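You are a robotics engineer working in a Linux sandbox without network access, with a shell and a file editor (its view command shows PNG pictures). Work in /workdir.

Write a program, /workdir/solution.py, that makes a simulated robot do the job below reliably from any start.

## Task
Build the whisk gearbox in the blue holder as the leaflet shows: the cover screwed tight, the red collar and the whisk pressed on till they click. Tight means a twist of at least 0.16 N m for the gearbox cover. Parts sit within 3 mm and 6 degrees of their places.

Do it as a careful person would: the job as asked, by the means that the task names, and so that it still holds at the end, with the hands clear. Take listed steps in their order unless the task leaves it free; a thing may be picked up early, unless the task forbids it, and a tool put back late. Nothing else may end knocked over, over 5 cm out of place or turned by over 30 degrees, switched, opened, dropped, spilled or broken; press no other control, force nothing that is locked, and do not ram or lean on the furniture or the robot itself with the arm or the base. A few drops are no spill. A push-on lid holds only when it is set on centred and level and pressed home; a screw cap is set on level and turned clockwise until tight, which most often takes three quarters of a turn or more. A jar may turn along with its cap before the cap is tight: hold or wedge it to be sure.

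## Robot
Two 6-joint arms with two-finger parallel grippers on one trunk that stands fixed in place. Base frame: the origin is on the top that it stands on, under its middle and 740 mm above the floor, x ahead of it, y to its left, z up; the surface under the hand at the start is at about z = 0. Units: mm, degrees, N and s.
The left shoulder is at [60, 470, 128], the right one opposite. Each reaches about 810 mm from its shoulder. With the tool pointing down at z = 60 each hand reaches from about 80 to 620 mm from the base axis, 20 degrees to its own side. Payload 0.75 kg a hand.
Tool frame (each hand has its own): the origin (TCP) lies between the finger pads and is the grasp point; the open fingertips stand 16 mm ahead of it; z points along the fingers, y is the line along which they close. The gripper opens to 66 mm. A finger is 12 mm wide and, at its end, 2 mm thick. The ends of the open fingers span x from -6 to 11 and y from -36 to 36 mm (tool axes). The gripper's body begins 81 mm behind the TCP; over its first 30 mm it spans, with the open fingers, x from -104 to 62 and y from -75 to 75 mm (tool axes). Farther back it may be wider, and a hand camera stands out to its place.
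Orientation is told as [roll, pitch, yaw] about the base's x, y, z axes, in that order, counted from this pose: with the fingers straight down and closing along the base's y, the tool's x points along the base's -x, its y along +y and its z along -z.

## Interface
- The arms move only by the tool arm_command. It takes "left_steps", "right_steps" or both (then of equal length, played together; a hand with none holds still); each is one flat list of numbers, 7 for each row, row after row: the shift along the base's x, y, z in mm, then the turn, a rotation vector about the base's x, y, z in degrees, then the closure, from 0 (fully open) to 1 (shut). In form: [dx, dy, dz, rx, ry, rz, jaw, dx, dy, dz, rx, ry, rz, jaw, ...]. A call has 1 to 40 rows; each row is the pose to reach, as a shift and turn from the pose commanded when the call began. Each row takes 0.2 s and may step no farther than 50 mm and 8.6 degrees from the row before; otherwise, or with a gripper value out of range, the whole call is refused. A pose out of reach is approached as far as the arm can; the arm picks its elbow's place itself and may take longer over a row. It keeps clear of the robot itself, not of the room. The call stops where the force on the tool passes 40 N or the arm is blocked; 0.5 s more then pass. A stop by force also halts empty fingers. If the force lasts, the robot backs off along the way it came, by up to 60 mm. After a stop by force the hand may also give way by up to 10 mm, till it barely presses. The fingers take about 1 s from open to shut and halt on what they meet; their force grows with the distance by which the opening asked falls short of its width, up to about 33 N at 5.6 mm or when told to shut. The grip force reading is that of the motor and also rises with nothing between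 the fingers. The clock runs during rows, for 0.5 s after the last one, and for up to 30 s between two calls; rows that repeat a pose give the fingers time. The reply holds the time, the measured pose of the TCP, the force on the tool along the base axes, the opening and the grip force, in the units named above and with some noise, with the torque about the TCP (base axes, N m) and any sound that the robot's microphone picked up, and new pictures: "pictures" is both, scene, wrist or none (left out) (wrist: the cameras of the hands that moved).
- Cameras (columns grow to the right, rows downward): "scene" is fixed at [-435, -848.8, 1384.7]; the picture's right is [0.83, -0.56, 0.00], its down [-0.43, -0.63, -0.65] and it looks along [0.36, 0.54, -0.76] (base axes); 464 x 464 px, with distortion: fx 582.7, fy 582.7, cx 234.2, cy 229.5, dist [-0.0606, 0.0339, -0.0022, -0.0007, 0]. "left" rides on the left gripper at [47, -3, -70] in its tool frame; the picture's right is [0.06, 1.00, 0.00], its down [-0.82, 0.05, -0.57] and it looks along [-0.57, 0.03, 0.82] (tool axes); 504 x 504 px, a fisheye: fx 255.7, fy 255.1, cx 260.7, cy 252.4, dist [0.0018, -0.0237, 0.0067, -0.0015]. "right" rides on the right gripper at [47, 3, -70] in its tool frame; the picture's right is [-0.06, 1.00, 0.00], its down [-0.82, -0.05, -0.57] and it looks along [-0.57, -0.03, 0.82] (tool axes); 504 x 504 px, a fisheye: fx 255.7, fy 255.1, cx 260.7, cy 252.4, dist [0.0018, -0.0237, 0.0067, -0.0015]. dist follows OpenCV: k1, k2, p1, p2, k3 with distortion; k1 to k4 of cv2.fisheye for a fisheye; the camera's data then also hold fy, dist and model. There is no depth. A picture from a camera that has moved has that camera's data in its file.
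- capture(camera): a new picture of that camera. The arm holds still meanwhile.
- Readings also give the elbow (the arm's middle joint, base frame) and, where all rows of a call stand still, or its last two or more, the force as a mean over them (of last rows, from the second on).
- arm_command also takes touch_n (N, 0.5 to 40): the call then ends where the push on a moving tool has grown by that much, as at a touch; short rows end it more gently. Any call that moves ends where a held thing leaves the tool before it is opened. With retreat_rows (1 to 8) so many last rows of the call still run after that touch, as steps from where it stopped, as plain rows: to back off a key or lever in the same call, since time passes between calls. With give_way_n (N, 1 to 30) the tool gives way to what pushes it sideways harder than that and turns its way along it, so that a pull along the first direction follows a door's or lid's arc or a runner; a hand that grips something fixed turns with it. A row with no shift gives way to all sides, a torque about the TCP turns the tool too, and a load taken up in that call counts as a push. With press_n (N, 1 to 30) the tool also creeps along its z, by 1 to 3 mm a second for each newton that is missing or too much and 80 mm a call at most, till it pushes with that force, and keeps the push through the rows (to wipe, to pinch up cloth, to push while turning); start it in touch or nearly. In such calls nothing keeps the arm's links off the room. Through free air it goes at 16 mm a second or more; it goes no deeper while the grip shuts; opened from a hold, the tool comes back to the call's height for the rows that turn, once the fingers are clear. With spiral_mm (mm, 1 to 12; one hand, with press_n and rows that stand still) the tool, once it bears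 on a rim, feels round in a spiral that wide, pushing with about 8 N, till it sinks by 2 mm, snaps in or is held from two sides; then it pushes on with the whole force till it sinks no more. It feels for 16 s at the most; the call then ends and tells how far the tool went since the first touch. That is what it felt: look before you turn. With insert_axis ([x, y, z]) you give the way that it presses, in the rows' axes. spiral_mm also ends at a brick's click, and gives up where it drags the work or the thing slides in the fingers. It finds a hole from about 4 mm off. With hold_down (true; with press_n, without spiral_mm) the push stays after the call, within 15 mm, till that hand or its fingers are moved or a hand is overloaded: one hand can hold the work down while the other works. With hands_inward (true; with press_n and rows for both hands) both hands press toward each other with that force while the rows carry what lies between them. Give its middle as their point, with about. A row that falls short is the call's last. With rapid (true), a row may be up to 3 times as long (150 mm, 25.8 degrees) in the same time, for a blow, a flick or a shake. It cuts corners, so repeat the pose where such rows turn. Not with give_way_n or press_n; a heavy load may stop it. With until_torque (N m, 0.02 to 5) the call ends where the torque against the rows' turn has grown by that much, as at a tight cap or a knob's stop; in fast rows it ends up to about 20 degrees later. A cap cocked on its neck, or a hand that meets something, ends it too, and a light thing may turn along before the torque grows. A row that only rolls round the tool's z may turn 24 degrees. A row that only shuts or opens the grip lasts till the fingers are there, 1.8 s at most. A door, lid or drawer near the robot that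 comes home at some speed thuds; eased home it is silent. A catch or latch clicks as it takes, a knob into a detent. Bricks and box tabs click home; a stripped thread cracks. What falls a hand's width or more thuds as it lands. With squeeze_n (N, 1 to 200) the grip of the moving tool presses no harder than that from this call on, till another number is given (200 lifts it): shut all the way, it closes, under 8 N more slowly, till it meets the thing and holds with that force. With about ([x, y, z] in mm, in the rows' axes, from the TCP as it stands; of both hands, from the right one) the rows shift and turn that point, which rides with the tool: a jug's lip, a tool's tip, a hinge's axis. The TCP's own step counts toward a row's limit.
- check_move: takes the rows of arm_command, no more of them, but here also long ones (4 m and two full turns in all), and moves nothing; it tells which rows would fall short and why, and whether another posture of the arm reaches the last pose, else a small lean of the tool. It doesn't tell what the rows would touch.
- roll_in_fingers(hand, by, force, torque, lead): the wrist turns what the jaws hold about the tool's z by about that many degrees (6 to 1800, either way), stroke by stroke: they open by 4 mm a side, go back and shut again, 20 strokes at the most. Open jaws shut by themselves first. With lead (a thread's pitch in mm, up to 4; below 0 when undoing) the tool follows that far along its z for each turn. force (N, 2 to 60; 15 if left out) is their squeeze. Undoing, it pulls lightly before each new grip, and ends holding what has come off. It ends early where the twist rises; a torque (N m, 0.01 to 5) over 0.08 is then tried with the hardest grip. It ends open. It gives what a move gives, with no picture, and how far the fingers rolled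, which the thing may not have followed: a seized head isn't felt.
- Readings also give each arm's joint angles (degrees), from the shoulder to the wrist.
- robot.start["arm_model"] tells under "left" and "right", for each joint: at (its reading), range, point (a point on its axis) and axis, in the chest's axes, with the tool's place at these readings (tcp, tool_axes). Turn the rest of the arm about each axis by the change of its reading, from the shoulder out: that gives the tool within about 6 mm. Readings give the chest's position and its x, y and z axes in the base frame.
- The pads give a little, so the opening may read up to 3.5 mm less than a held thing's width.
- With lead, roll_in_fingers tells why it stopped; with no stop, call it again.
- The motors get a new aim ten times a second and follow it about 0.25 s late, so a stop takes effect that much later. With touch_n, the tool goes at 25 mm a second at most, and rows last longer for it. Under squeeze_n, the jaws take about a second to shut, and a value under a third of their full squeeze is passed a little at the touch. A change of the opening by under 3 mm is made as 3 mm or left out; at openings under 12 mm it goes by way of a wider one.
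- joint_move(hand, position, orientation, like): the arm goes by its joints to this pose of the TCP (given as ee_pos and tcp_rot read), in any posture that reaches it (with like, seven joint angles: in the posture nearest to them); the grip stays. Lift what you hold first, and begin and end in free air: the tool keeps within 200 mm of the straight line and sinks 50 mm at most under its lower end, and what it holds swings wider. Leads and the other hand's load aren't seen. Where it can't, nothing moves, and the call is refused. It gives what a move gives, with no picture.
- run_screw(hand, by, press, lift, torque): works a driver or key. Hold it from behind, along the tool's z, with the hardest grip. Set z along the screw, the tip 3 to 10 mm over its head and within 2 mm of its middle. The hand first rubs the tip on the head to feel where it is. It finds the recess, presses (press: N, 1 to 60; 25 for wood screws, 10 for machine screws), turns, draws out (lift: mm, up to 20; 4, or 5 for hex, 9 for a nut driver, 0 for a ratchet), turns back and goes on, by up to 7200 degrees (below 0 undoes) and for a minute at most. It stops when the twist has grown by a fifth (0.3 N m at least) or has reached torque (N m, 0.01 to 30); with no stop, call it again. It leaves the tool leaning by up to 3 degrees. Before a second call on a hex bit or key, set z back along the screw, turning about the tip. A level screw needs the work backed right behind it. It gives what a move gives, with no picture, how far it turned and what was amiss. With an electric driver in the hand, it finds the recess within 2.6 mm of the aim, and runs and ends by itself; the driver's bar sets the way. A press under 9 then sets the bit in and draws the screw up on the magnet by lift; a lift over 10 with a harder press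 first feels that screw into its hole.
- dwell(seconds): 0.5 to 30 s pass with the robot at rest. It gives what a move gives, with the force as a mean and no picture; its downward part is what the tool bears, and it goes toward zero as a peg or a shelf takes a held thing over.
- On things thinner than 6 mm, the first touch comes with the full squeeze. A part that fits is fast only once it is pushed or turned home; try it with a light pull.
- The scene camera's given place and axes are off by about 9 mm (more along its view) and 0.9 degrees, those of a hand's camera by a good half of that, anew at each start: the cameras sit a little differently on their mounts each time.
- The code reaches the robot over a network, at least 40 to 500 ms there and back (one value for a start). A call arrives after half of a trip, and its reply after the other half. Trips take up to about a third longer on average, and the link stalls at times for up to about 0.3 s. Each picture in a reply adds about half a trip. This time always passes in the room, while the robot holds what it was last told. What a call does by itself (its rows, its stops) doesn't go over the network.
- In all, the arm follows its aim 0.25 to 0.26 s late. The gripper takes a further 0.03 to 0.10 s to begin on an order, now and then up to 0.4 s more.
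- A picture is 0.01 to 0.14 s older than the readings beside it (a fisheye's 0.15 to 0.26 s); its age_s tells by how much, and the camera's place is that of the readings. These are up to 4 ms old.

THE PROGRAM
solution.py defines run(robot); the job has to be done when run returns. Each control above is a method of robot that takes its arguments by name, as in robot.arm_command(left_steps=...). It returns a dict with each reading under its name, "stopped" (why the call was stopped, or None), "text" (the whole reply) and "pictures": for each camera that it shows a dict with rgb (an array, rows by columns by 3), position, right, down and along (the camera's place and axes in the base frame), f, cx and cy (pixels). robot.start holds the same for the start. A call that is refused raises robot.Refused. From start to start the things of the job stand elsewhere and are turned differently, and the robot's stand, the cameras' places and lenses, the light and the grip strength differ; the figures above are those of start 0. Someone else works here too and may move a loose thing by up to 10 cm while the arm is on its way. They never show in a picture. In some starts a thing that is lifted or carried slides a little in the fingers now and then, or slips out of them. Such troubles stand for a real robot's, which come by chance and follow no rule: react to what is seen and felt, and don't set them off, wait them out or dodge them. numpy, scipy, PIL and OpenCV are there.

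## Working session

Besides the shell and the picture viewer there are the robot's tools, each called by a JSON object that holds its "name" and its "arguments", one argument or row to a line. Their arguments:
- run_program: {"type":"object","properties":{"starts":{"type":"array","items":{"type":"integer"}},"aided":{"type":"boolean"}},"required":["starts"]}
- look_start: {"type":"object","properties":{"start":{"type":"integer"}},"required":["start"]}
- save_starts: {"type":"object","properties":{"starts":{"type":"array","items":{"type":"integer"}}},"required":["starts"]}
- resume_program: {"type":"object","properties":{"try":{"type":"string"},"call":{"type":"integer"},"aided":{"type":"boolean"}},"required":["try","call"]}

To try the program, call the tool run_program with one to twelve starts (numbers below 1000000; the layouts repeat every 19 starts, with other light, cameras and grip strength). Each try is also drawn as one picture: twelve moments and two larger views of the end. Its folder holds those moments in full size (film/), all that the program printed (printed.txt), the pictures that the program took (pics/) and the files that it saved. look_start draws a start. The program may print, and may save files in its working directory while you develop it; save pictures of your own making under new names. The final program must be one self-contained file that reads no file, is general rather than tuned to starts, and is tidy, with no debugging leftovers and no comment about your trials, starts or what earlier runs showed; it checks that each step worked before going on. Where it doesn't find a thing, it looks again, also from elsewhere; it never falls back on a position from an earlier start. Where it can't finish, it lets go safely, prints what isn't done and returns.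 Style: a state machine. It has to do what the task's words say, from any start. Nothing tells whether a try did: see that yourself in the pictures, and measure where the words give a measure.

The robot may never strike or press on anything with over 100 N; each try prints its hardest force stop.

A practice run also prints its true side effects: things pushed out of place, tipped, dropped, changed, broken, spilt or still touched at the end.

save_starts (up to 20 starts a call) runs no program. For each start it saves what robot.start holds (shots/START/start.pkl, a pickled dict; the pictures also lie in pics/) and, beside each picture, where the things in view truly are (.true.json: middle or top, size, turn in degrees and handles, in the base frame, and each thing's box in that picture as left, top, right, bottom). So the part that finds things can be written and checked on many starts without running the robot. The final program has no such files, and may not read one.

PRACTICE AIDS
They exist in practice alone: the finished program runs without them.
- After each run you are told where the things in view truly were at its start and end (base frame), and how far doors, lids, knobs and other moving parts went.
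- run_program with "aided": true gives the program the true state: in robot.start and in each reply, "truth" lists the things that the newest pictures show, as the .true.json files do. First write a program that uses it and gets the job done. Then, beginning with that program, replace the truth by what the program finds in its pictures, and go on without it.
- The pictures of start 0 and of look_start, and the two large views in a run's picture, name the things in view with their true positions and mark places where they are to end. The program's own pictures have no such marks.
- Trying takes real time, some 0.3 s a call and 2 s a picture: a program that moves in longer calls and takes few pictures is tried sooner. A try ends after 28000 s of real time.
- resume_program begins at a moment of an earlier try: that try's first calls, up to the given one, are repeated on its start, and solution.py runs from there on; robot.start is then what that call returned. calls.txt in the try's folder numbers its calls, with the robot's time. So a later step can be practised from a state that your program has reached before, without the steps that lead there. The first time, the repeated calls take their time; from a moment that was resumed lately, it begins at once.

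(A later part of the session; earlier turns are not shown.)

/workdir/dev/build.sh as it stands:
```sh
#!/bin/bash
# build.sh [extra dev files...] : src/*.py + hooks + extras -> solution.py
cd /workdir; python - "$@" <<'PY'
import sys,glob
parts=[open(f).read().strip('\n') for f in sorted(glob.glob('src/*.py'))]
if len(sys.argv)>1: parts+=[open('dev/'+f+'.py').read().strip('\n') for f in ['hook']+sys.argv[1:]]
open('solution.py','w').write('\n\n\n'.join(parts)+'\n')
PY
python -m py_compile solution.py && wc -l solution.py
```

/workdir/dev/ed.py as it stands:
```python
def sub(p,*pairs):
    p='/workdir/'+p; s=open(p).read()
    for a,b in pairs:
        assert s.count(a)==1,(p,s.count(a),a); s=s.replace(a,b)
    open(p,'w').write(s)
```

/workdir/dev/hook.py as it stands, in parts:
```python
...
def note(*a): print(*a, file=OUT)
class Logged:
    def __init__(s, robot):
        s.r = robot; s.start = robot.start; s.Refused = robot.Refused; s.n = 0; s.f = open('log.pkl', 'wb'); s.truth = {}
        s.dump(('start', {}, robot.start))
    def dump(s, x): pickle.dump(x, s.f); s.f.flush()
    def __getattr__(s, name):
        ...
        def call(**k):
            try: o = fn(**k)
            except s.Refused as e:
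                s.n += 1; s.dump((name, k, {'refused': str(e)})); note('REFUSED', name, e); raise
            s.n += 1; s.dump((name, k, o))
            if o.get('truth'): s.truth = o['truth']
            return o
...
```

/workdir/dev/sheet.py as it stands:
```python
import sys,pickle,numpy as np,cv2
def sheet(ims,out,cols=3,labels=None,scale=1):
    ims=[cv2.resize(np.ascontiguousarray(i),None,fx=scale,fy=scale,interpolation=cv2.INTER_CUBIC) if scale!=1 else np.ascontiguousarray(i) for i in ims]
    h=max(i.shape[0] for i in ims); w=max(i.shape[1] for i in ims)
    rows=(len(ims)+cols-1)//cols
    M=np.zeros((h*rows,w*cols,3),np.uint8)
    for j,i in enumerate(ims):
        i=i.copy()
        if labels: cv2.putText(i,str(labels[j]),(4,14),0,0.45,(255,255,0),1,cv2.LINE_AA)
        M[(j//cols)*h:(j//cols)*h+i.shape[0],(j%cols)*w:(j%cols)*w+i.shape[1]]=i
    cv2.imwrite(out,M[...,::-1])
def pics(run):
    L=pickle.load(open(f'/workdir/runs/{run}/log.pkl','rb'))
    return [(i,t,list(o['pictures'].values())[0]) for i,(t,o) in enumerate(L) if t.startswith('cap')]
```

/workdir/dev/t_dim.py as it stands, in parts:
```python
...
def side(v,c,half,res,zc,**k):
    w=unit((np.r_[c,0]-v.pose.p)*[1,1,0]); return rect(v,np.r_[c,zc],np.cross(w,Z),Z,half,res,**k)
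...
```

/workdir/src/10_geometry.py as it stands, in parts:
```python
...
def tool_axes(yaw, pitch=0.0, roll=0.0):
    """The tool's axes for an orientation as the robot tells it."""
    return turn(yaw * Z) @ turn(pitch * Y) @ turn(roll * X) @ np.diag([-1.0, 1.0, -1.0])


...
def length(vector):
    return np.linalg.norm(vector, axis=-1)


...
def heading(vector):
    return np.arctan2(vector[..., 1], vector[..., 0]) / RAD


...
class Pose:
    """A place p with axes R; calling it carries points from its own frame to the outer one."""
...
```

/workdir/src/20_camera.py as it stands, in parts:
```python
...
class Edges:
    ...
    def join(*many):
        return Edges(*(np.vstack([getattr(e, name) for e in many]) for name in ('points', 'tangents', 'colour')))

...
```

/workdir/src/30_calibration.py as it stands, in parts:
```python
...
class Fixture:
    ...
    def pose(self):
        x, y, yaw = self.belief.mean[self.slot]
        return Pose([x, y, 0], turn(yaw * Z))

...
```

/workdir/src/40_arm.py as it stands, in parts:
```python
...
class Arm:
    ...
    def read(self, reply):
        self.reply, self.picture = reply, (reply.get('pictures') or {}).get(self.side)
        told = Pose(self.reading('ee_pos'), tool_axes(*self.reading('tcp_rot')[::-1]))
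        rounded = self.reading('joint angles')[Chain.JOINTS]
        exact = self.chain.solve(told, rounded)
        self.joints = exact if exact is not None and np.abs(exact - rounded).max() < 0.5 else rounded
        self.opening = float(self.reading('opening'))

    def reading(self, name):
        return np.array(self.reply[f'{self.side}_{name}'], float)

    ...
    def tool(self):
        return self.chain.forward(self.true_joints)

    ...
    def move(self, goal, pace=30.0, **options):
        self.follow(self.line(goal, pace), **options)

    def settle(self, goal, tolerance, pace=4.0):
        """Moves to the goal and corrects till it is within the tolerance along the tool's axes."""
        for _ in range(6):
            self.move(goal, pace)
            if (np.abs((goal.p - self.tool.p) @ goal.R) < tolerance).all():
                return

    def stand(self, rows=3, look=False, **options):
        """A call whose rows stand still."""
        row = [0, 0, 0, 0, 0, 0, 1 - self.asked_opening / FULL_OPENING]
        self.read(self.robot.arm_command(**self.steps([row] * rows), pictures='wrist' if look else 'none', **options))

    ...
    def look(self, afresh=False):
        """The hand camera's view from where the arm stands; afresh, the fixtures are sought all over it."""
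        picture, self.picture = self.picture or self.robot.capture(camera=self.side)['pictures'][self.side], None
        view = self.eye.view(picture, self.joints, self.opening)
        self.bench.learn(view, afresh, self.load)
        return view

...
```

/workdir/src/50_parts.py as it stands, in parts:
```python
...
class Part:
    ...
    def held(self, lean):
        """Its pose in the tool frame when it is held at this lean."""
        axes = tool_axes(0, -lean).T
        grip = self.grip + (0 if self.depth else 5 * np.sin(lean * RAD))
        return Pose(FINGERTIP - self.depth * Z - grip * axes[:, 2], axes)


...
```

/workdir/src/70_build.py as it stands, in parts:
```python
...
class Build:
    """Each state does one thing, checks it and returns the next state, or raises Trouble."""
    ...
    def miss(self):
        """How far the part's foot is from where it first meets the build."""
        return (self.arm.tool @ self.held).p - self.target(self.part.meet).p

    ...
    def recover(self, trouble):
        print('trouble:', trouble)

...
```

```bash
cd /workdir && cat src/60_bench.py src/70_build.py; cat dev/load.py dev/replay.py dev/ed.py
```

```text
class Thing:
    """A part and where it is."""

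    def __init__(self, part, pose):
        self.part, self.pose = part, pose


class Built:
    """A part in the holder; local is its pose in the holder's frame."""

    def __init__(self, part, holder, local):
        self.part, self.holder, self.local = part, holder, local

    @property
    def pose(self):
        return self.holder.pose @ self.local


def is_upright(pose):
    return pose.R[2, 2] > 0.9


class Bench:
    """What is known of the things on the bench."""

    def __init__(self):
        self.belief = Belief()
        self.holder = Holder(self.belief)
        self.block = Box(self.belief, 'whisk block', (22, 70), 18, 18, RED + BRIGHT,
                         [('bare', 44, 92), (None, 30, 80), ('pale', 17, 63)])
        self.boxes = [self.block] + [
            Box(self.belief, name, (110, 116), 17, 4, colour, [('bare', 140, 146), (None, 120, 126), (kind, 104, 110)])
            for name, kind, colour in (('blue tray', 'blue', BLUE), ('white tray', 'pale', RED + BRIGHT))]
        self.robot = [Obstacle(Pose([-10, 0, 0]), 600, radius=55)]
        self.robot += [Obstacle(Pose([60, side * 470, 0]), top, radius=radius) for side in (1, -1)
                       for radius, top in ((105, 30), (85, 190))]
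        self.leaflet = []
        self.loose, self.built, self.refuted = [], [], []

    def learn(self, view, afresh, load):
        """Calibrates the view's arm by the fixtures that show in it; afresh, they are sought all over it."""
        fixtures, sighted = [self.holder] + self.boxes, {}
        if afresh:
            above = Map([view], 18, 3.0)
            for fixture in fixtures:
                pose, score = above.match(fixture.looks, np.arange(-44, 45, 4))
                if score > 0.84:
                    sighted[fixture] = pose
        hints = {fixture: view.project(pose(fixture.rim.points)) for fixture, pose in sighted.items()}
        for box in self.boxes:
            self.belief.loosen(box.slot, [0.2, 0.2, 0.05])
        near = [fixture for fixture, pose in sighted.items() if length(pose.p - fixture.pose.p) < 70]
        view.eye.learn(view, [fixture for fixture in fixtures if fixture.known], {key: hints[key] for key in near}, load)
        for fixture, pose in sighted.items():
            if fixture not in view.matched and (fixture in self.boxes or not fixture.known):
                before, known, matched = self.belief.saved(), fixture.known, view.matched
                fixture.put(pose)
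                view.eye.learn(view, [fixture], {fixture: hints[fixture]}, load)
                if view.matched.get(fixture, (0, 0))[1] < 25:
                    self.belief.restore(before)
                    fixture.known = known
                view.matched.update(matched)

    def heights(self, points):
        """The height of what lies under these points, loose things left out."""
        heights = np.zeros(np.shape(points)[:-1])
        for fixture in self.boxes + [self.holder]:
            if fixture is self.holder:
                heights[(np.abs(fixture.pose.inverse()(points)[..., :2]) < fixture.PLATE).all(-1)] = fixture.PLATE_TOP
            heights[fixture.covers(points)] = fixture.top
            heights[fixture.covers(points, -6)] = fixture.floor
        return heights

    def obstacles(self, *but):
        """Everything known to stand on the bench, but for these things and fixtures."""
        obstacles = self.robot + self.leaflet
        for fixture in [self.holder] + self.boxes:
            obstacles += fixture.obstacles() if fixture.known and fixture not in but else []
        for thing in self.loose + self.built:
            obstacles += thing.part.shape.obstacles(thing.pose) if thing not in but else []
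            if thing.part is DECK and thing in self.built:
                obstacles += [Obstacle(Pose(pin), BLACK_PLANET.meet, radius=2) for pin in thing.pose(Holder.PINS)]
        return obstacles

    def find_leaflet(self, views):
        """The leaflet is what leans back behind a long straight foot."""
        above = Map(views, 0, 3.0)
        above.seen *= above.points[..., 0] > self.holder.pose.p[0] + 60
        pose, score = above.match([('bare', 8, 205, -14), ('taken', 25, 205, 28)], np.arange(-30, 31, 2), 0.3)
        self.leaflet = [Obstacle(pose + 100 * pose.R[:, 0], 270, (105, 225), lean=0.6)] if score > 0.6 else []

    def sightings(self, part, views):
        """Poses in which a part of this kind shows in the views, each with how well it shows."""
        shape, found = part.shape, []
        poses = shape.candidates(views, self.heights, self.obstacles(self.block) if part is WHISK else self.obstacles())
        if part is WHISK and self.block.known:
            poses += [Pose(self.block.pose([0, y, 7])) for y in (-42.5, 42.5)]
        for pose in poses:
            hull = shape.hull(pose)
            showing = [view for view in views if view.is_clear(view.project(hull)).mean() > 0.7]
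            showing = sorted(showing, key=lambda view: length(pose.p - view.pose.p) ** 2 / view.pose.p[2])[:3]
            if part is not WHISK:
                fits = [shape.locate(view, pose, (5, 5), 0.1)[0] for view in showing]
            else:
                fits = [pose if is_upright(pose) else shape.climb(showing[:2], pose, self.heights, 4)] * len(showing)
            scores = sorted(shape.presence(view, fit) for view, fit in zip(showing, fits))[-2:]
            if scores and not any(old.part is part and length(old.pose.p - fits[0].p) < 8 for old in self.refuted):
                found.append((np.mean(scores), Thing(part, fits[0])))
        return found

    def find(self, wanted, views):
        """Seeks the wanted parts in the views, in place of those of their kinds that were known."""
        self.loose, wanted = [thing for thing in self.loose if thing.part not in wanted], list(wanted)
        for kinds in ([part for part in PARTS if part is not WHISK], [WHISK]):
            found = [pair for part in kinds if part in wanted for pair in self.sightings(part, views)]
            self.last_found = found
            for score, thing in sorted(found, key=lambda pair: -pair[0]):
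                apart = thing.part is WHISK or all(
                    length((thing.pose.p - other.pose.p)[:2]) > thing.part.shape.radius + other.part.shape.radius - 4
                    for other in self.loose if other.part is not WHISK)
                if score > 0.3 and thing.part in wanted and apart:
                    wanted.remove(thing.part)
                    thing.score = score
                    self.loose.append(thing)

    def add_built(self, part, pose):
        self.built.append(Built(part, self.holder, self.holder.pose.inverse() @ pose))
        aside = length(self.built[-1].local.p[:2])
        self.holder.built += [(aside + radius, part.seat + top) for radius, top in getattr(part.shape, 'drums', [])]
# ---------------------------------------------------------------- the state machine

SPINS = np.arange(-180, 180, 15)


def spun(pose, angle):
    """The pose turned about its own z."""
    return Pose(pose.p, pose.R @ turn(angle * Z))


def back(tool, distance):
    """The tool's pose drawn back along the fingers."""
    return tool + -distance * tool.R[:, 2]


def crowding(points, obstacles):
    """The cost of coming so near to the obstacles and the bench."""
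    room = np.r_[clearances(points, obstacles), points[:, 2].min()]
    return (60 / (room + 0.5) ** 2).sum() if room.min() > -0.3 else np.inf


class Build:
    """Each state does one thing, checks it and returns the next state, or raises Trouble."""

    def __init__(self, robot):
        self.robot, self.bench = robot, Bench()
        self.arms = [Arm(robot, side, self.bench) for side in ('left', 'right')]
        self.arm = self.thing = self.held = None
        self.troubles = 0

    def run(self):
        state = self.survey
        while state:
            try:
                state = state()
            except Trouble as trouble:
                state = self.recover(trouble)

    @property
    def part(self):
        return STEPS[len(self.bench.built)][0]

    def target(self, height):
        """The pose of the present part at this height over its place."""
        pin, frame = STEPS[len(self.bench.built)][1], self.bench.holder.pose
        carriers = {BLACK_PLANET: DECK, BUSH: SPINDLE, BEARING: SPINDLE, COLLAR: COVER, WHISK: COVER}
        for thing in self.bench.built:
            if thing.part is carriers.get(self.part):
                frame = thing.pose
        return Pose(frame.p if pin is None else frame(Holder.PINS[pin]), frame.R).at_height(height)

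    def take_turn(self, arm):
        """Makes this the working arm and sends the other home."""
        self.arm = arm
        for other in self.arms:
            if other is not arm and length(other.tool.p - other.home.p) > 60:
                self.go_home(other)

    def go_home(self, arm):
        if not arm.travel(arm.home, self.bench.obstacles()):
            raise Trouble('an arm finds no way home')

    def go_to_best(self, options, obstacles, **travel):
        """Goes to the cheapest of the options (cost, arm, goal, onward poses, ...) that can be reached."""
        for option in sorted((option for option in options if option[0] < np.inf), key=lambda option: option[0])[:12]:
            _, arm, goal, onward, *_ = option
            self.take_turn(arm)
            if arm.travel(goal, obstacles, onward, look=True, **travel):
                return option
        raise Trouble('no arm can get there')

    def view_of(self, place, distance, arms, twist=0.0):
        """Looks at the place from above and between the fingers."""
        obstacles, outline, options = self.bench.obstacles(), hand_outline(FULL_OPENING), []
        for arm in arms:
            sight = arm.eye.in_tool().p + distance * unit(Z - 0.4 * X)
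            for axes, lean in ((tool_axes(yaw, -lean), lean) for yaw in SPINS[::2] for lean in (0, 15, 30)):
                pose = Pose(place - axes @ sight, axes)
                cost = arm.awkwardness(pose, 0, twist * arm.sign) + (lean / 15) ** 2
                options.append((cost + crowding(pose(outline) - 15 * Z, obstacles), arm, pose, []))
        return self.go_to_best(options, obstacles)[1].look(afresh=True)

    # -------------------------------------------------------- finding

    def survey(self):
        """Looks over the bench, finds the fixtures and the parts, and calibrates both arms at the holder."""
        bench, views = self.bench, [arm.look(afresh=True) for arm in self.arms]
        for x, pitch in ((330, 0), (200, 20)):
            for arm in self.arms:
                if arm.travel(Pose([x, 220 * arm.sign, 230], tool_axes(0, pitch)), bench.robot, look=True):
                    views.append(arm.look(afresh=True))
        if not bench.holder.known:
            raise Trouble('the holder is not in sight')
        self.sight(views)
        for arm in self.arms:
            for distance, twist in ((250, -30), (165, 40)):
                views.append(self.view_of(bench.holder.pose([0, 0, 30]), distance, [arm], twist))
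        self.sight(views)
        return self.approach

    def sight(self, views):
        for view in views:
            view.eye.place(view)
        self.bench.find_leaflet(views)
        self.bench.find([part for part, _ in STEPS[len(self.bench.built):]], views)

    def locate(self, view, span):
        """Measures where the loose thing is, and tells whether it shows there."""
        shape, thing = self.part.shape, self.thing
        if self.part is not WHISK:
            pose = shape.locate(view, thing.pose, (span, span), 0.1)[0]
        else:
            pose = thing.pose if is_upright(thing.pose) else shape.climb([view], thing.pose, self.bench.heights, span / 4)
        if self.part is DECK:
            pose = spun(pose, pin_heading(view, pose))
        self.presence = shape.presence(view, pose)
        if self.presence < 0.25:
            return False
        thing.pose = pose
        return True

    # -------------------------------------------------------- taking

    def placings(self, arm, held, spins):
        """The cost of each way of setting the part home, held like this and turned by each of the spins."""
        part, obstacles = self.part, self.bench.obstacles(self.thing)
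        outline, rise = hand_outline(part.width + 8), part.meet + 18 - part.release
        poses = [spun(self.target(part.release), spin) @ held.inverse() for spin in spins]
        return np.array([arm.awkwardness(pose, rise) + crowding(pose(outline), obstacles) for pose in poses])

    def grasps(self, thing):
        """The ways to take the thing so that it can be set home, as options to go to."""
        part, obstacles, options = self.part, self.bench.obstacles(thing), []
        outline = hand_outline(min(part.width + 18, FULL_OPENING))
        for arm in self.arms:
            for lean in part.leans:
                held = part.held(lean)
                placings = self.placings(arm, held, SPINS[::8] + 60 if part is DECK else SPINS)
                if placings.min() == np.inf:
                    continue
                for spin in SPINS:
                    grasp = spun(thing.pose, spin) @ held.inverse()
                    cost = crowding(grasp(outline), obstacles) + (grasp.R[2, 1] / 0.1) ** 2
                    if cost < np.inf:
                        cost += arm.awkwardness(grasp, 60) + ((lean - part.leans[0]) / 10) ** 2
                        cost += self.placings(arm, spun(held, -spin), [0, 120, 240]).min() if part is DECK else placings.min()
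                        hover = back(grasp, 45 if part is WHISK else max(28, part.shape.height - part.grip + 12))
                        options.append((cost, arm, hover, [grasp], thing, spun(held, -spin)))
        return options

    def approach(self):
        """Takes a hand over the next part and looks whether it is still there."""
        things = [thing for thing in self.bench.loose if thing.part is self.part]
        if not things:
            return self.search
        self.thing = min(things, key=lambda thing: length(thing.pose.p - self.bench.holder.pose.p))
        for arm in self.arms:
            arm.asked_opening = min(self.part.width + 18, FULL_OPENING)
        self.held = self.go_to_best(self.grasps(self.thing), self.bench.obstacles())[-1]
        return self.grasp if self.locate(self.arm.look(), 12) else self.search

    def grasp(self):
        """Goes down round the part, shuts the fingers and measures how the part sits in them."""
        arm, part = self.arm, self.part
        arm.move(back(self.thing.pose @ self.held.inverse(), 12), 5, look=True)
        turned = self.thing.pose @ self.held.inverse()
        if not self.locate(arm.look(), 4):
            return self.search
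        if is_upright(self.thing.pose):
            self.held = Pose(self.held.p, turned.R.T @ self.thing.pose.R)
        arm.settle(self.thing.pose @ self.held.inverse(), (1.5, 2.5, 1.2))
        arm.set_opening(0, look=True)
        if not -3.5 < arm.opening - part.width < 2:
            raise Trouble(f'the fingers shut to {arm.opening:.0f} mm')
        self.held = arm.tool.inverse() @ self.thing.pose
        self.held.p[1] = 0
        self.bench.loose.remove(self.thing)
        arm.load = part.shape.hull(self.held)
        self.measure_hold(arm.look(), 0.1)
        return self.carry

    def measure_hold(self, view, slack):
        """Measures where the part sits in the hand."""
        arm, shape = self.arm, self.part.shape
        if arm.opening < self.part.width - 4:
            raise Trouble('the part has left the fingers')
        if self.part is not WHISK:
            pose, self.fit = shape.locate(view, arm.tool @ self.held, (3, 3), slack)
            if self.part is DECK:
                pose = spun(pose, pin_heading(view, pose))
            self.held = arm.tool.inverse() @ pose
        arm.load = shape.hull(self.held)

    # -------------------------------------------------------- setting

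    def hand_at(self, height):
        return spun(self.target(height), self.spin) @ self.held.inverse()

    def miss(self):
        """How far the part's foot is from where it first meets the build."""
        return (self.arm.tool @ self.held).p - self.target(self.part.meet).p

    def carry(self):
        """Takes the part over its place."""
        spins, options = [0, 120, 240] if self.part is DECK else SPINS, []
        for self.spin, cost in zip(spins, self.placings(self.arm, self.held, spins)):
            options.append((cost, self.arm, self.hand_at(self.part.meet + 18), [self.hand_at(self.part.release)], self.spin))
        self.spin = self.go_to_best(options, self.bench.obstacles())[-1]
        self.landings = 0
        return self.aim

    def aim(self):
        """Comes down in ever shorter steps, correcting at each."""
        self.measure_hold(self.arm.look(), 0.3)
        for count in range(6):
            miss = self.miss()
            if miss[2] < 1.5 or (miss[2] < 5 and length(miss[:2]) < 0.8):
                break
            self.arm.move(self.hand_at(self.part.meet + max(0.45 * miss[2], min(3.5, miss[2] - 0.6))), 3, look=count == 0)
            if count == 0:
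                self.measure_hold(self.arm.look(), 0.3)
        return self.land

    def land(self):
        """Lowers the part, and tells by the height it gets to whether it went on."""
        arm, part = self.arm, self.part
        lowest = part.release - (3 if part.release == part.seat else 0.5)
        for height in dict.fromkeys([max(lowest, part.meet - 10), lowest]):
            arm.move(self.hand_at(height), 2, look=True, contact=True)
            arm.look()
            foot = part.meet + self.miss()[2]
            if foot > max(height + 3, part.release) + 2.5 and not (part in (COLLAR, WHISK) and foot < part.meet - 2.5):
                return self.lift_again
        return self.press if part in (COLLAR, WHISK) else self.release

    def lift_again(self):
        self.landings += 1
        if self.landings > 5:
            raise Trouble('the part does not go on')
        self.arm.move(self.hand_at(self.part.meet + 14), 4, look=True)
        return self.aim

    def press(self):
        """Pushes the part home till it clicks."""
        self.arm.stand(12, look=True, press_n=25, insert_axis=[0, 0, -1])
        self.arm.look()
        return self.release

    def release(self):
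        """Lets go, draws back and looks whether the part is in its place."""
        arm, part = self.arm, self.part
        arm.move(arm.tool)
        arm.set_opening(part.width + (5 if part is PINION else 9))
        if arm.opening < part.width + 2:
            raise Trouble('the fingers do not open')
        arm.load = None
        arm.move(back(arm.tool, 45 if part is WHISK else max(30, part.shape.height - part.grip + 15)), 5, look=True)
        view, pose = arm.look(), self.target(part.seat)
        if part is not WHISK:
            pose, self.fit = part.shape.locate(view, pose, (4, 4), 0.1)
            if part is DECK:
                pose = spun(pose, pin_heading(view, pose))
        self.presence = part.shape.presence(view, pose)
        self.bench.add_built(part, pose)
        return self.screw if part is COVER else self.approach if len(self.bench.built) < len(STEPS) else self.finish

    def screw(self):
        raise NotImplementedError

    def search(self):
        raise Trouble('not found')

    def recover(self, trouble):
        print('trouble:', trouble)

    def finish(self):
        for arm in self.arms:
            self.go_home(arm)


def run(robot):
    Build(robot).run()
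import glob,sys,pickle,os,json
sys.path.insert(0,'/workdir/dev')
for _f in sorted(glob.glob('/workdir/src/*.py')): exec(compile(open(_f).read(),_f,'exec'),globals())
from sheet import sheet
np.set_printoptions(precision=2,suppress=True,linewidth=200)
def u8(a): return np.clip(a,0,255).astype(np.uint8)
def draw(v,P,col=(255,255,0),sc=1,im=None,r=12):
    im=cv2.resize(u8(v.rgb),None,fx=sc,fy=sc,interpolation=cv2.INTER_CUBIC) if im is None else im
    if len(P):
        for u in v.project(np.asarray(P,float)): cv2.circle(im,tuple(int(k) for k in np.round(((u+.5)*sc-.5)*16)),r,col,-1,cv2.LINE_AA,4)
    return im
def rect(v,c,u,w,half,res,step=5,gamma=1):
    "rectified picture of the plane through c with axes u (right), w (up)"
    g=np.arange(-half,half,res); B,A=np.meshgrid(-g,g,indexing='ij')
    uv=v.project(np.array(c,float)+A[...,None]*u+B[...,None]*w).astype(np.float32)
    im=cv2.remap(u8(v.rgb),uv[...,0],uv[...,1],cv2.INTER_CUBIC); im=(255*(im/255.)**gamma).astype(np.uint8)
    if step:
        for x in np.arange(-(half//step)*step,half-res,step):
            k=int(round((x+half)/res)); col=(0,255,255) if x else (255,0,0); im[k,::6]=col; im[::6,k]=col
    return im
def readlog(run):
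    f=open(f'/workdir/runs/{run}/log.pkl','rb'); L=[]
    while True:
        try: L.append(pickle.load(f))
        except EOFError: return L
def told(s,h): return Pose(s[h+'_ee_pos'],tool_axes(*s[h+'_tcp_rot'][::-1]))
def joints_of(C,s,h): 
    q=np.array(s[h+'_joint angles'])[Chain.JOINTS]; e=C.solve(told(s,h),q); return q if e is None else e
def torques(C,s,h,q):
    p,P,A=C.links(q); return np.cross(A,(p.p-P)/1000)@np.array(s[h+'_force'])+A@np.array(s[h+'_wrist_torque'])
from load import *
import load, tempfile
class Done(BaseException): pass
class Fake:
    class Refused(Exception): pass
    def __init__(s,L,stop=None): s.L=L; s.start=L[0][2]; s.i=0; s.stop=stop or len(L)-1
    def __getattr__(s,name):
        def call(**k):
            s.i+=1
            if s.i>s.stop: raise Done()
            n,_,o=s.L[s.i]
            if n!=name: print('diverged at',s.i,n,name); raise Done()
            if 'refused' in o: raise s.Refused(o['refused'])
            return o
        return call
def replay(run,extras,stop=None,patch=None):
    L=readlog(run); G=load.__dict__; d=f'/tmp/rp/{run}'; os.makedirs(d,exist_ok=True); cwd=os.getcwd(); os.chdir(d)
    for f in ['hook']+extras: exec(compile(open(f'/workdir/dev/{f}.py').read(),f,'exec'),G)
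    G['Logged'].dump=lambda *a:None
    R=Fake(L,stop); V={}; see=Eye.see
    def spy(self,picture,joints,opening,fixtures,*a,**k):
        v=see(self,picture,joints,opening,fixtures,*a,**k); v.fix=np.vstack([v.visible(f.edges(v.pose.p)).points for f in fixtures]+[np.zeros((0,3))]); v.marks=[]; V[R.i]=v; return v
    Eye.see=spy; loc=Shape.locate
    def spy2(self,view,*a,**k):
        out=loc(self,view,*a,**k); view.marks.append(view.visible(self.edges(out[0],view.pose.p)).points); view.at=out[0]; return out
    Shape.locate=spy2
    if patch: patch(G)
    try: G['run'](R)
    except Done: pass
    Eye.see=see; Shape.locate=loc; os.chdir(cwd); np.set_printoptions(precision=2); return V,L
def show(v,sc=1,box=None,around=None):
    im=draw(v,v.fix,sc=sc)
    for m in v.marks[-1:]: draw(v,m,(255,0,0),sc,im)
    if around:
        c=v.project(v.at.p+5*Z) if hasattr(v,'at') else np.array([255,230]); c=np.clip(c.astype(int),around,504-around); box=(c[1]-around,c[1]+around,c[0]-around,c[0]+around)
    if box: im=im[box[0]*sc:box[1]*sc,box[2]*sc:box[3]*sc]
    return im[::-1,::-1]
def sub(p,*pairs):
    p='/workdir/'+p; s=open(p).read()
    for a,b in pairs:
        assert s.count(a)==1,(p,s.count(a),a); s=s.replace(a,b)
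    open(p,'w').write(s)
```

```bash
cd /workdir && cat dev/x1.py | sed -n 1,78p; python - <<'E'
import json,glob
f=sorted(glob.glob('shots/5/pics/*.true.json'))[0]
d=json.load(open(f)); print(d.keys())
for t in d['things']: print(t)
E
```

```text
TIP = np.array([4.1, 0, 15.6])
def hand_at(tip, axes): return Pose(tip - axes @ TIP, axes)
def said(a): return ' | '.join(l for l in a.reply['text'].split('\n') if not l.startswith(('left_', 'right_', 'chest', 'left joints', 'right joints', 'clock')))
def run(robot):
    robot = Logged(robot); T = layout_truth(); B = Belief()
    H = Holder(B); bt = Tray(B, (116, 110), BLUE); wt = Tray(B, (115, 110), RED + BRIGHT)
    A = {s: Arm(robot, s, B, [H, bt, wt]) for s in ('left', 'right')}
    H.put((250, 10), 0)
    wide = (30, 30, 20, 20, 12, 8, 5, 3, 2)
    def travel(a, goal, z, **k):
        up = a.tool.at_height(max(z, a.tool.p[2])); over = goal.at_height(max(z, goal.p[2]))
        return a.follow(a.line(up, 25) + a.line(over, 30, up) + a.line(goal, 20, over), **k)
    def truth(name, near):
        c = [t for t in robot.truth if t['name'] == name]
        if not c: return None
        t = min(c, key=lambda t: length(np.array(t['centre'][:2]) - near[:2])); return t['centre'], t['tilt'], t['yaw']
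    park = {'left': Pose([230, 300, 200], tool_axes(0)), 'right': Pose([230, -300, 200], tool_axes(0))}
    for s, a in A.items():
        a.eye.fit_fingers(robot.start['pictures'][s], a.opening, (25, 20, 15, 10, 6, 4, 3, 2, 2)); a.move(park[s])
    for s, sg in (('right', -1), ('left', 1)):
        a = A[s]
        a.move(Pose([290, 10, 200], tool_axes(0)), look=True); a.look(wide)
        a.move(Pose([270, 10, 110], tool_axes(-50 * sg)), look=True); a.look(wide)
        (bt.put((178, 244), -72) if sg > 0 else wt.put((217, -244), -109)); a.move(Pose([240, 245 * sg, 170], tool_axes(0)), look=True); note(a.look(wide).matched.values())
        a.move(park[s])
    def do(a, part, t, target, yaw0, yaw1, floor=4, miss=(0, 0), force=6):
        note('=====', part.name, 'call', robot.n)
        pose = Pose([t['centre'][0], t['centre'][1], floor]); a.asked_opening = min(66, part.width + 22)
        hold = lambda pose: hand_at(pose.p + part.grip * Z, tool_axes(yaw0))
        top = part.shape.height - part.grip + 8
        travel(a, hold(pose) + max(top, 22) * Z, 125, look=True); v = a.look()
        pose, q = part.shape.locate(v, pose, (9, 9), 0.1); note('found', pose.p, q, truth(part.name, pose.p))
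        a.move(hold(pose) + 8 * Z, 6, look=True); v = a.look()
        pose, q = part.shape.locate(v, pose, (3, 3), 0.1); note('found', pose.p, q, 'err', (hold(pose) + 8 * Z).gap(a.tool))
        a.settle(hold(pose), (1.5, 2, 1.2)); note(robot.n, 'grasp err', hold(pose).gap(a.tool), a.reading('force'))
        a.set_opening(0); a.load = part.shape.hull(a.tool.inverse() @ pose); v = a.look()
        pose, q = part.shape.locate(v, Pose(pose.p, turn(yaw0 * Z)), (3, 3), 0.1); inh = a.tool.inverse() @ pose
        note('gripped', a.opening, a.reading('finger_force'), 'in hand', inh.p, q, truth(part.name, pose.p))
        want = lambda z: Pose(H.pose(target) + z * Z, turn(yaw1 * Z)) @ inh.inverse()
        def measure(tag):
            nonlocal inh
            v = a.look(); p, q = part.shape.locate(v, a.tool @ inh, (2, 2), 0.3); inh = a.tool.inverse() @ p
            e = np.r_[p.p - H.pose(target), turn_vector(p.R @ turn(-yaw1 * Z))]
            note(tag, robot.n, 'part', e, 'inh', inh.p, round(q, 2), 'F', a.reading('force'), 'op', a.opening, truth(part.name, p.p), list(v.matched.values())[0], a.reply['stopped']); return e
        travel(a, want(part.meet + 12), max(125, want(part.meet + 12).p[2] + 15, 150 * (part is COVER)), look=True); e = measure('over')
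        a.settle(want(part.meet + 3) + np.r_[miss, 0], (1, 1, 2), 3); a.stand(look=True); measure('hover')
        t0 = a.reply['clock']; a.stand(10, True, press_n=force, spiral_mm=4); measure('spiral'); note('   ', round(a.reply['clock'] - t0, 1), said(a))
        if (a.tool @ inh).p[2] > part.seat + 2.5 or part is COLLAR: a.stand(10, True, press_n=20 if part is COLLAR else force); measure('press'); note('   ', said(a))
        if part is COVER:
            for k in range(2):
                a.read(robot.roll_in_fingers(hand=a.side, by=540, force=15, torque=0.25, lead=2)); note('roll', robot.n, a.tool.p - H.pose(target), a.opening, a.reading('wrist_torque'), said(a))
                a.asked_opening = 66; a.stand(look=True); note(truth(part.name, H.pose.p))
        a.set_opening(min(66, part.width + (4 if part is PINION else 9))); a.load = None; note('released', a.opening, a.tool.p - H.pose(target), said(a))
        goal = a.tool + max(35, part.meet - part.seat + 25, part.shape.height) * Z; a.move(goal, 5, look=True); v = a.look()
        p, q = part.shape.locate(v, Pose(H.pose(target) + part.seat * Z), (3, 3), 5); note('RESULT', p.p - H.pose(target), round(q, 2), truth(part.name, p.p))
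        H.built.append((length(np.array(target)) + part.shape.drums[0][0], part.seat + part.shape.drums[0][1])); H.built.append((part.shape.drums[-1][0], part.seat + part.shape.height))
    L, R = A['left'], A['right']; O = np.zeros(3)
    try:
        do(L, PINION, T['brass pinion'][0], O, -45, -60, 0, (1.5, 1.5))
        for t, (ang, yaw) in zip(sorted(T['white planet gear'], key=lambda t: t['centre'][1])[:2] + [min(T['black planet gear'], key=lambda t: t['centre'][1])], ((0, 0), (120, -60), (240, -120))):
            do(L, WHITE_PLANET if 'white' in t['name'] else BLACK_PLANET, t, 12.6 * towards(ang), -30, yaw, miss=2.5 * towards(ang + 90)[:2]) if 'white' in t['name'] else None
        travel(L, park['left'], 150)
        do(R, BELL, T['yellow bell gear'][0], O, 30, 60, miss=(2, -1))
        do(R, DECK, T['pin deck'][0], O, 41, 60)
        travel(R, park['right'], 150)
        for t, (ang, yaw) in zip(sorted(T['black planet gear'], key=lambda t: t['centre'][1]), ((0, 0), (120, -60), (240, -120))):
            do(L, BLACK_PLANET, t, 12.6 * towards(ang), -30, yaw, miss=ang / 100 * towards(-ang)[:2])
        travel(L, park['left'], 150)
        do(R, SPINDLE, T['spindle gear'][0], O, 30, 60)
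        travel(R, park['right'], 150)
        do(L, BUSH, T['brass bush'][0], O, -30, -60, miss=(1.5, 0))
        do(L, BEARING, T['spindle bearing'][0], O, -30, -60, miss=(0, 1.5))
        travel(L, park['left'], 170)
        do(R, COVER, T['gearbox cover'][0], O, 30, 60)
        travel(R, park['right'], 170)
        do(L, COLLAR, T['nose collar'][0], O, -30, -60)
        travel(L, park['left'], 170)
    except Exception: note(traceback.format_exc())
dict_keys(['time_s', 'things'])
{'name': 'brass pinion', 'centre': [461.0, 98.0, 9.0], 'size': [12.0, 12.0, 18.0], 'yaw': 29.0, 'tilt': 0, 'foot_top_z': [0.0, 18.0], 'box': [191, 220, 200, 231]}
{'name': 'yellow bell gear', 'centre': [188.0, -182.0, 17.0], 'size': [45.0, 45.0, 26.0], 'yaw': -109.0, 'tilt': 0, 'foot_top_z': [4.0, 30.0], 'box': [16, 43, 64, 99]}
{'name': 'pin deck', 'centre': [156.0, -276.0, 17.0], 'size': [51.0, 51.0, 26.0], 'yaw': -109.0, 'tilt': 0, 'foot_top_z': [4.0, 30.0]}
{'name': 'spindle gear', 'centre': [278.0, -212.0, 24.0], 'size': [45.0, 45.0, 40.0], 'yaw': -109.0, 'tilt': 0, 'foot_top_z': [4.0, 44.0], 'box': [8, 103, 46, 148]}
{'name': 'brass bush', 'centre': [217.0, 325.0, 9.0], 'size': [15.0, 15.0, 9.0], 'yaw': -72.0, 'tilt': 0, 'foot_top_z': [4.0, 13.0], 'box': [368, 77, 385, 92]}
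{'name': 'spindle bearing', 'centre': [237.0, 263.0, 8.0], 'size': [23.0, 23.0, 8.0], 'yaw': -72.0, 'tilt': 0, 'foot_top_z': [4.0, 12.0], 'box': [321, 76, 343, 96]}
{'name': 'white planet gear', 'centre': [99.0, 286.0, 9.0], 'size': [13.0, 13.0, 9.0], 'yaw': -72.0, 'tilt': 0, 'foot_top_z': [4.0, 13.0], 'box': [349, -3, 370, 13]}
{'name': 'black planet gear', 'centre': [158.0, 306.0, 9.0], 'size': [13.0, 13.0, 9.0], 'yaw': -72.0, 'tilt': 0, 'foot_top_z': [4.0, 13.0], 'box': [360, 35, 378, 51]}
{'name': 'white planet gear', 'centre': [119.0, 224.0, 9.0], 'size': [13.0, 13.0, 9.0], 'yaw': -72.0, 'tilt': 0, 'foot_top_z': [4.0, 13.0], 'box': [305, -3, 322, 10]}
{'name': 'black planet gear', 'centre': [178.0, 244.0, 9.0], 'size': [13.0, 13.0, 9.0], 'yaw': -72.0, 'tilt': 0, 'foot_top_z': [4.0, 13.0], 'box': [316, 36, 332, 50]}
{'name': 'white planet gear', 'centre': [140.0, 163.0, 9.0], 'size': [13.0, 13.0, 9.0], 'yaw': -72.0, 'tilt': 0, 'foot_top_z': [4.0, 13.0], 'box': [255, 2, 269, 14]}
{'name': 'black planet gear', 'centre': [199.0, 182.0, 9.0], 'size': [13.0, 13.0, 9.0], 'yaw': -72.0, 'tilt': 0, 'foot_top_z': [4.0, 13.0], 'box': [266, 42, 279, 54]}
{'name': 'gearbox cover', 'centre': [246.0, -307.0, 38.0], 'size': [57.0, 57.0, 68.0], 'yaw': -109.0, 'tilt': 0, 'foot_top_z': [4.0, 72.0], 'box': [-5, 97, 18, 137]}
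{'name': 'nose collar', 'centre': [258.0, 201.0, 9.0], 'size': [29.0, 29.0, 10.0], 'yaw': -72.0, 'tilt': 0, 'foot_top_z': [4.0, 15.0], 'box': [270, 80, 295, 104]}
{'name': 'wire whisk', 'centre': [347.0, -44.0, 24.0], 'size': [43.0, 43.0, 139.0], 'yaw': 61.0, 'tilt': 95, 'foot_top_z': [-8.0, 56.0], 'box': [75, 113, 139, 189]}
{'name': 'gear base', 'centre': [250.0, 10.0, 26.0], 'size': [58.0, 58.0, 40.0], 'yaw': -90.0, 'tilt': 0, 'foot_top_z': [6.0, 46.0], 'box': [100, 57, 160, 113]}
```

```bash
cd /workdir && cat > dev/trace.py <<'E'
import time, types
def _key(o): return '%.2f_%.1f_%.1f' % (o['clock'], o['left_ee_pos'][0], o['right_ee_pos'][0])
class _P(pickle.Pickler):
    def persistent_id(s, o):
        if isinstance(o, Logged): return ('robot',)
        if isinstance(o, Part): return ('part', PARTS.index(o))
        if isinstance(o, type) and globals().get(o.__name__) is o: return ('class', o.__name__)
        if isinstance(o, types.MethodType) and isinstance(o.__self__, Build): return ('method', o.__name__)
class _U(pickle.Unpickler):
    def persistent_load(s, k):
        return s.robot if k[0] == 'robot' else PARTS[k[1]] if k[0] == 'part' else globals()[k[1]] if k[0] == 'class' else k[1]
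def load_state(path, robot):
    u = _U(open(path, 'rb')); u.robot = robot; return u.load()
def said(a): return ' | '.join(l for l in a.reply['text'].split('\n') if not l.startswith(('left_', 'right_', 'chest', 'left joints', 'right joints', 'clock', 'truth')))[:300]
def truth_of(robot, name, near):
    c = [t for t in robot.truth if t['name'] == name]
    if not c: return None
    return min(c, key=lambda t: length(np.array(t['centre'][:2]) - near[:2]))
def tell(b, robot, name):
    a = b.arm; s = f'{robot.n:4d} t{robot.last["clock"]:6.1f} {name:10s}'
    if a is None or len(b.bench.built) >= len(STEPS) and name != 'release': return note(s)
    part = b.bench.built[-1].part if name in ('release', 'screw') and b.bench.built else b.part
    s += f' {part.name[:12]:12s} {a.side[0]} op{a.opening:5.1f} F{a.reading("force")}'
    if name in ('approach', 'grasp') and b.thing is not None:
        s += f' at{b.thing.pose.p} lean{np.degrees(np.arccos(-a.tool.R[2, 2])):.0f}'
        if name == 'grasp' and b.held is not None: s += f' held{b.held.p}'
    if name in ('carry', 'aim', 'land', 'lift_again', 'press'):
        s += f' miss{b.miss()} held{b.held.p} tilt{np.degrees(np.arccos((a.tool @ b.held).R[2, 2])):.1f}'
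    if name == 'release' and b.bench.built: s += f' local{b.bench.built[-1].local.p}'
    s += ' ' + ' '.join(f'{k}{getattr(b, k):.2f}' for k in ('fit', 'presence') if hasattr(b, k))
    for k in ('fit', 'presence'): b.__dict__.pop(k, None)
    t = truth_of(robot, part.name, a.tool.p) if robot.truth else None
    if t: s += f' TRUE{t["centre"]} z{t["foot_top_z"]} tilt{t["tilt"]} yaw{t["yaw"]}'
    note(s, said(a) if name in ('land', 'press', 'screw') else '')
def run(robot):
    robot = Logged(robot); os.makedirs('/tmp/states', exist_ok=True)
    if robot.start['clock'] > 0:
        name, b = load_state(f'/tmp/states/{_key(robot.start)}.pkl', robot); state = getattr(b, name)
    else:
        b = Build(robot); state = b.survey
    b = globals().get('on_start', lambda b: b)(b)
    while state:
        name = state.__name__
        for path in (f'/tmp/states/{_key(robot.last)}.pkl', f'state_{robot.n}.pkl'):
            if robot.n and not os.path.exists(path):
                with open(path, 'wb') as f: _P(f).dump((name, b))
        t0 = time.process_time()
        try:
            state = state(); tell(b, robot, name)
        except Trouble as trouble:
            note(robot.n, 'TROUBLE in', name, trouble)
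            try: state = b.recover(trouble)
            except Exception: note(traceback.format_exc()); return
        except Exception: note(traceback.format_exc()); return
        if time.process_time() - t0 > 8: note('     cpu', round(time.process_time() - t0))
        if globals().get('stop_at', lambda b, s: False)(b, state): return note('stopped as planned', robot.n)
E
python - <<'E'
import sys; sys.path.insert(0,'dev')
from ed import sub
sub('dev/hook.py',("s.truth = {}\n","s.truth = {}; s.last = robot.start\n"),("            if o.get('truth')","            if 'clock' in o and 'left_ee_pos' in o: s.last = o\n            if o.get('truth')"))
E
cat > dev/y1.py <<'E'
def screw(self):
    arm, cover = self.arm, self.bench.built[-1]
    note('cover', cover.pose.p, 'base', truth_of(self.robot, 'gear base', cover.pose.p))
    hand = Pose(cover.pose.p + 62 * Z, tool_axes(heading(-arm.tool.R[:, 0])))
    arm.asked_opening = 34
    arm.move(hand + 20 * Z, 5, look=True); arm.look()
    arm.settle(hand, (1, 1, 1.5))
    for k in range(3):
        arm.read(self.robot.roll_in_fingers(hand=arm.side, by=360, force=20, torque=0.25, lead=2)); arm.lead = np.zeros(6)
        note('roll', self.robot.n, arm.tool.p - cover.pose.p, arm.opening, arm.reading('wrist_torque'), said(arm))
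        arm.asked_opening = arm.opening; arm.stand(look=True); note(truth_of(self.robot, 'gearbox cover', cover.pose.p), truth_of(self.robot, 'gear base', cover.pose.p))
    arm.asked_opening = 40
    arm.move(arm.tool + 35 * Z, 5, look=True); arm.look()
    return self.approach
Build.screw = screw
E
dev/build.sh trace y1
```

```text
1601 solution.py
```

{"name": "run_program", "arguments": {
  "starts": [5,0,16],
  "aided": true
}}

```text
start 5: the program ran to its end; ended at 95 s after 29 calls; force stops 0; side effects: none; picture: runs/015_start5/film.png
truly, at the start (base frame, mm): brass pinion middle [461.0, 98.0, 9.0], turned 29.0 degrees; yellow bell gear middle [188.0, -182.0, 17.0], turned -109.0 degrees; pin deck middle [156.0, -276.0, 17.0], turned -109.0 degrees; spindle gear middle [278.0, -212.0, 24.0], turned -109.0 degrees; brass bush middle [217.0, 325.0, 9.0], turned -72.0 degrees; spindle bearing middle [237.0, 263.0, 8.0], turned -72.0 degrees; white planet gear middle [99.0, 286.0, 9.0], turned -72.0 degrees; black planet gear middle [158.0, 306.0, 9.0], turned -72.0 degrees; white planet gear middle [119.0, 224.0, 9.0], turned -72.0 degrees; black planet gear middle [178.0, 244.0, 9.0], turned -72.0 degrees; white planet gear middle [140.0, 163.0, 9.0], turned -72.0 degrees; black planet gear middle [199.0, 182.0, 9.0], turned -72.0 degrees; gearbox cover middle [246.0, -307.0, 38.0], turned -109.0 degrees; nose collar middle [258.0, 201.0, 9.0], turned -72.0 degrees; wire whisk middle [347.0, -44.0, 24.0], turned 61.0 degrees; gear base middle [250.0, 10.0, 26.0], turned -90.0 degrees
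truly, at the end (base frame, mm): brass pinion middle [469.0, 88.0, 6.0], turned 37.0 degrees; yellow bell gear middle [188.0, -182.0, 17.0], turned -109.0 degrees; pin deck middle [156.0, -276.0, 17.0], turned -109.0 degrees; spindle gear middle [278.0, -212.0, 24.0], turned -109.0 degrees; brass bush middle [217.0, 325.0, 9.0], turned -72.0 degrees; spindle bearing middle [237.0, 263.0, 8.0], turned -72.0 degrees; white planet gear middle [99.0, 286.0, 9.0], turned -72.0 degrees; black planet gear middle [158.0, 306.0, 9.0], turned -72.0 degrees; white planet gear middle [119.0, 224.0, 9.0], turned -72.0 degrees; black planet gear middle [178.0, 244.0, 9.0], turned -72.0 degrees; white planet gear middle [140.0, 163.0, 9.0], turned -72.0 degrees; black planet gear middle [199.0, 182.0, 9.0], turned -72.0 degrees; gearbox cover middle [246.0, -307.0, 38.0], turned -109.0 degrees; nose collar middle [258.0, 201.0, 9.0], turned -72.0 degrees; wire whisk middle [347.0, -44.0, 24.0], turned 61.0 degrees; whisk block middle [375.0, 10.0, 9.0], turned -90.0 degrees
trouble: the fingers shut to 0 mm

start 0: the program ran to its end; ended at 95 s after 29 calls; force stops 0; side effects: none; picture: runs/015_start0/film.png
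truly, at the start (base frame, mm): brass pinion middle [438.0, 190.0, 9.0], turned 21.0 degrees; yellow bell gear middle [124.0, -207.0, 17.0], turned -64.0 degrees; pin deck middle [168.0, -297.0, 17.0], turned -64.0 degrees; spindle gear middle [210.0, -165.0, 24.0], turned -64.0 degrees; brass bush middle [348.0, 318.0, 9.0], turned -83.0 degrees; spindle bearing middle [356.0, 253.0, 8.0], turned -83.0 degrees; white planet gear middle [225.0, 304.0, 9.0], turned -83.0 degrees; black planet gear middle [287.0, 311.0, 9.0], turned -83.0 degrees; white planet gear middle [233.0, 239.0, 9.0], turned -83.0 degrees; black planet gear middle [294.0, 246.0, 9.0], turned -83.0 degrees; white planet gear middle [240.0, 174.0, 9.0], turned -83.0 degrees; black planet gear middle [302.0, 182.0, 9.0], turned -83.0 degrees; gearbox cover middle [254.0, -255.0, 38.0], turned -64.0 degrees; nose collar middle [363.0, 189.0, 9.0], turned -83.0 degrees; wire whisk middle [388.0, -29.0, 23.0], turned -51.0 degrees; blue gear tray middle [294.0, 246.0, 8.0], turned -83.0 degrees
truly, at the end (base frame, mm): brass pinion middle [450.0, 191.0, 6.0], turned 94.0 degrees; yellow bell gear middle [124.0, -207.0, 17.0], turned -64.0 degrees; pin deck middle [168.0, -297.0, 17.0], turned -64.0 degrees; spindle gear middle [210.0, -165.0, 24.0], turned -64.0 degrees; brass bush middle [348.0, 318.0, 9.0], turned -83.0 degrees; spindle bearing middle [356.0, 253.0, 8.0], turned -83.0 degrees; white planet gear middle [225.0, 304.0, 9.0], turned -83.0 degrees; black planet gear middle [287.0, 311.0, 9.0], turned -83.0 degrees; white planet gear middle [233.0, 239.0, 9.0], turned -83.0 degrees; black planet gear middle [294.0, 246.0, 9.0], turned -83.0 degrees; white planet gear middle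 [240.0, 174.0, 9.0], turned -83.0 degrees; black planet gear middle [302.0, 182.0, 9.0], turned -83.0 degrees; gearbox cover middle [254.0, -255.0, 38.0], turned -64.0 degrees; nose collar middle [363.0, 189.0, 9.0], turned -83.0 degrees; wire whisk middle [388.0, -29.0, 23.0], turned -51.0 degrees; blue gear tray middle [294.0, 246.0, 8.0], turned -83.0 degrees
trouble: the fingers shut to 0 mm

start 16: the program ran to its end; ended at 96 s after 30 calls; force stops 0; side effects: none; picture: runs/015_start16/film.png
truly, at the start (base frame, mm): brass pinion middle [361.0, 7.0, 9.0], turned -162.0 degrees; yellow bell gear middle [210.0, -307.0, 17.0], turned -74.0 degrees; pin deck middle [238.0, -403.0, 17.0], turned -74.0 degrees; spindle gear middle [301.0, -281.0, 24.0], turned -74.0 degrees; brass bush middle [292.0, 241.0, 9.0], turned -99.0 degrees; spindle bearing middle [282.0, 177.0, 8.0], turned -99.0 degrees; white planet gear middle [169.0, 260.0, 9.0], turned -99.0 degrees; black planet gear middle [231.0, 251.0, 9.0], turned -99.0 degrees; white planet gear middle [159.0, 196.0, 9.0], turned -99.0 degrees; black planet gear middle [220.0, 187.0, 9.0], turned -99.0 degrees; white planet gear middle [149.0, 132.0, 9.0], turned -99.0 degrees; black planet gear middle [210.0, 122.0, 9.0], turned -99.0 degrees; gearbox cover middle [329.0, -377.0, 38.0], turned -74.0 degrees; nose collar middle [272.0, 113.0, 9.0], turned -99.0 degrees; wire whisk middle [346.0, -132.0, 24.0], turned 138.0 degrees; whisk block middle [375.0, -90.0, 9.0], turned -90.0 degrees
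truly, at the end (base frame, mm): brass pinion middle [367.0, -4.0, 6.0], turned -148.0 degrees; yellow bell gear middle [210.0, -307.0, 17.0], turned -74.0 degrees; pin deck middle [238.0, -403.0, 17.0], turned -74.0 degrees; spindle gear middle [301.0, -281.0, 24.0], turned -74.0 degrees; brass bush middle [292.0, 241.0, 9.0], turned -99.0 degrees; spindle bearing middle [282.0, 177.0, 8.0], turned -99.0 degrees; white planet gear middle [169.0, 260.0, 9.0], turned -99.0 degrees; black planet gear middle [231.0, 251.0, 9.0], turned -99.0 degrees; white planet gear middle [159.0, 196.0, 9.0], turned -99.0 degrees; black planet gear middle [220.0, 187.0, 9.0], turned -99.0 degrees; white planet gear middle [149.0, 132.0, 9.0], turned -99.0 degrees; black planet gear middle [210.0, 122.0, 9.0], turned -99.0 degrees; gearbox cover middle [329.0, -377.0, 38.0], turned -74.0 degrees; nose collar middle [272.0, 113.0, 9.0], turned -99.0 degrees; wire whisk middle [346.0, -132.0, 24.0], turned 138.0 degrees; whisk block middle [375.0, -90.0, 9.0], turned -90.0 degrees
trouble: the fingers shut to 0 mm
```

```bash
cd /workdir && for s in 5 0 16; do cat runs/015_start$s/out.txt; done; cat runs/015_start5/calls.txt | cut -c1-160 | tail -12; ls runs/015_start5/pics | tail -8
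```

```text
  20 t  62.0 survey     brass pinion r op 66.1 F[0.6 1.3 4.5]  TRUE[461.0, 98.0, 9.0] z[0.0, 18.0] tilt0 yaw29.0 
     cpu 46
  24 t  87.0 approach   brass pinion l op 30.1 F[-6.1  4.1  1.7] at[459.7 103.8   0. ] lean22 presence0.94 TRUE[461.0, 98.0, 9.0] z[0.0, 18.0] tilt0 yaw29.0 
29 TROUBLE in grasp the fingers shut to 0 mm
  20 t  62.9 survey     brass pinion r op 66.0 F[-3.7 -9.1 -0.7]  TRUE[438.0, 190.0, 9.0] z[0.0, 18.0] tilt0 yaw21.0 
     cpu 46
  24 t  88.2 approach   brass pinion l op 30.0 F[ 0.4 -0.3  3. ] at[444.6 181.3   0. ] lean23 presence0.90 TRUE[438.0, 190.0, 9.0] z[0.0, 18.0] tilt0 yaw21.0 
29 TROUBLE in grasp the fingers shut to 0 mm
  21 t  64.3 survey     brass pinion r op 65.9 F[1.  1.4 3.5]  TRUE[361.0, 7.0, 9.0] z[0.0, 18.0] tilt0 yaw-162.0 
     cpu 46
  25 t  88.8 approach   brass pinion l op 30.0 F[-4.9  6.9  1.9] at[357.9   6.    0. ] lean23 presence0.97 TRUE[361.0, 7.0, 9.0] z[0.0, 18.0] tilt0 yaw-162.0 
30 TROUBLE in grasp the fingers shut to 0 mm
18 55.2 s arm_command
19 57.8 s check_move
20 62.0 s arm_command
21 78.2 s check_move
22 83.0 s arm_command
23 83.0 s check_move
24 87.0 s arm_command
25 88.8 s arm_command
26 90.3 s arm_command
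27 91.4 s arm_command
28 92.4 s arm_command
29 94.6 s arm_command
028_right.json
028_right.png
033_left.json
033_left.png
035_left.json
035_left.png
040_left.json
040_left.png
```

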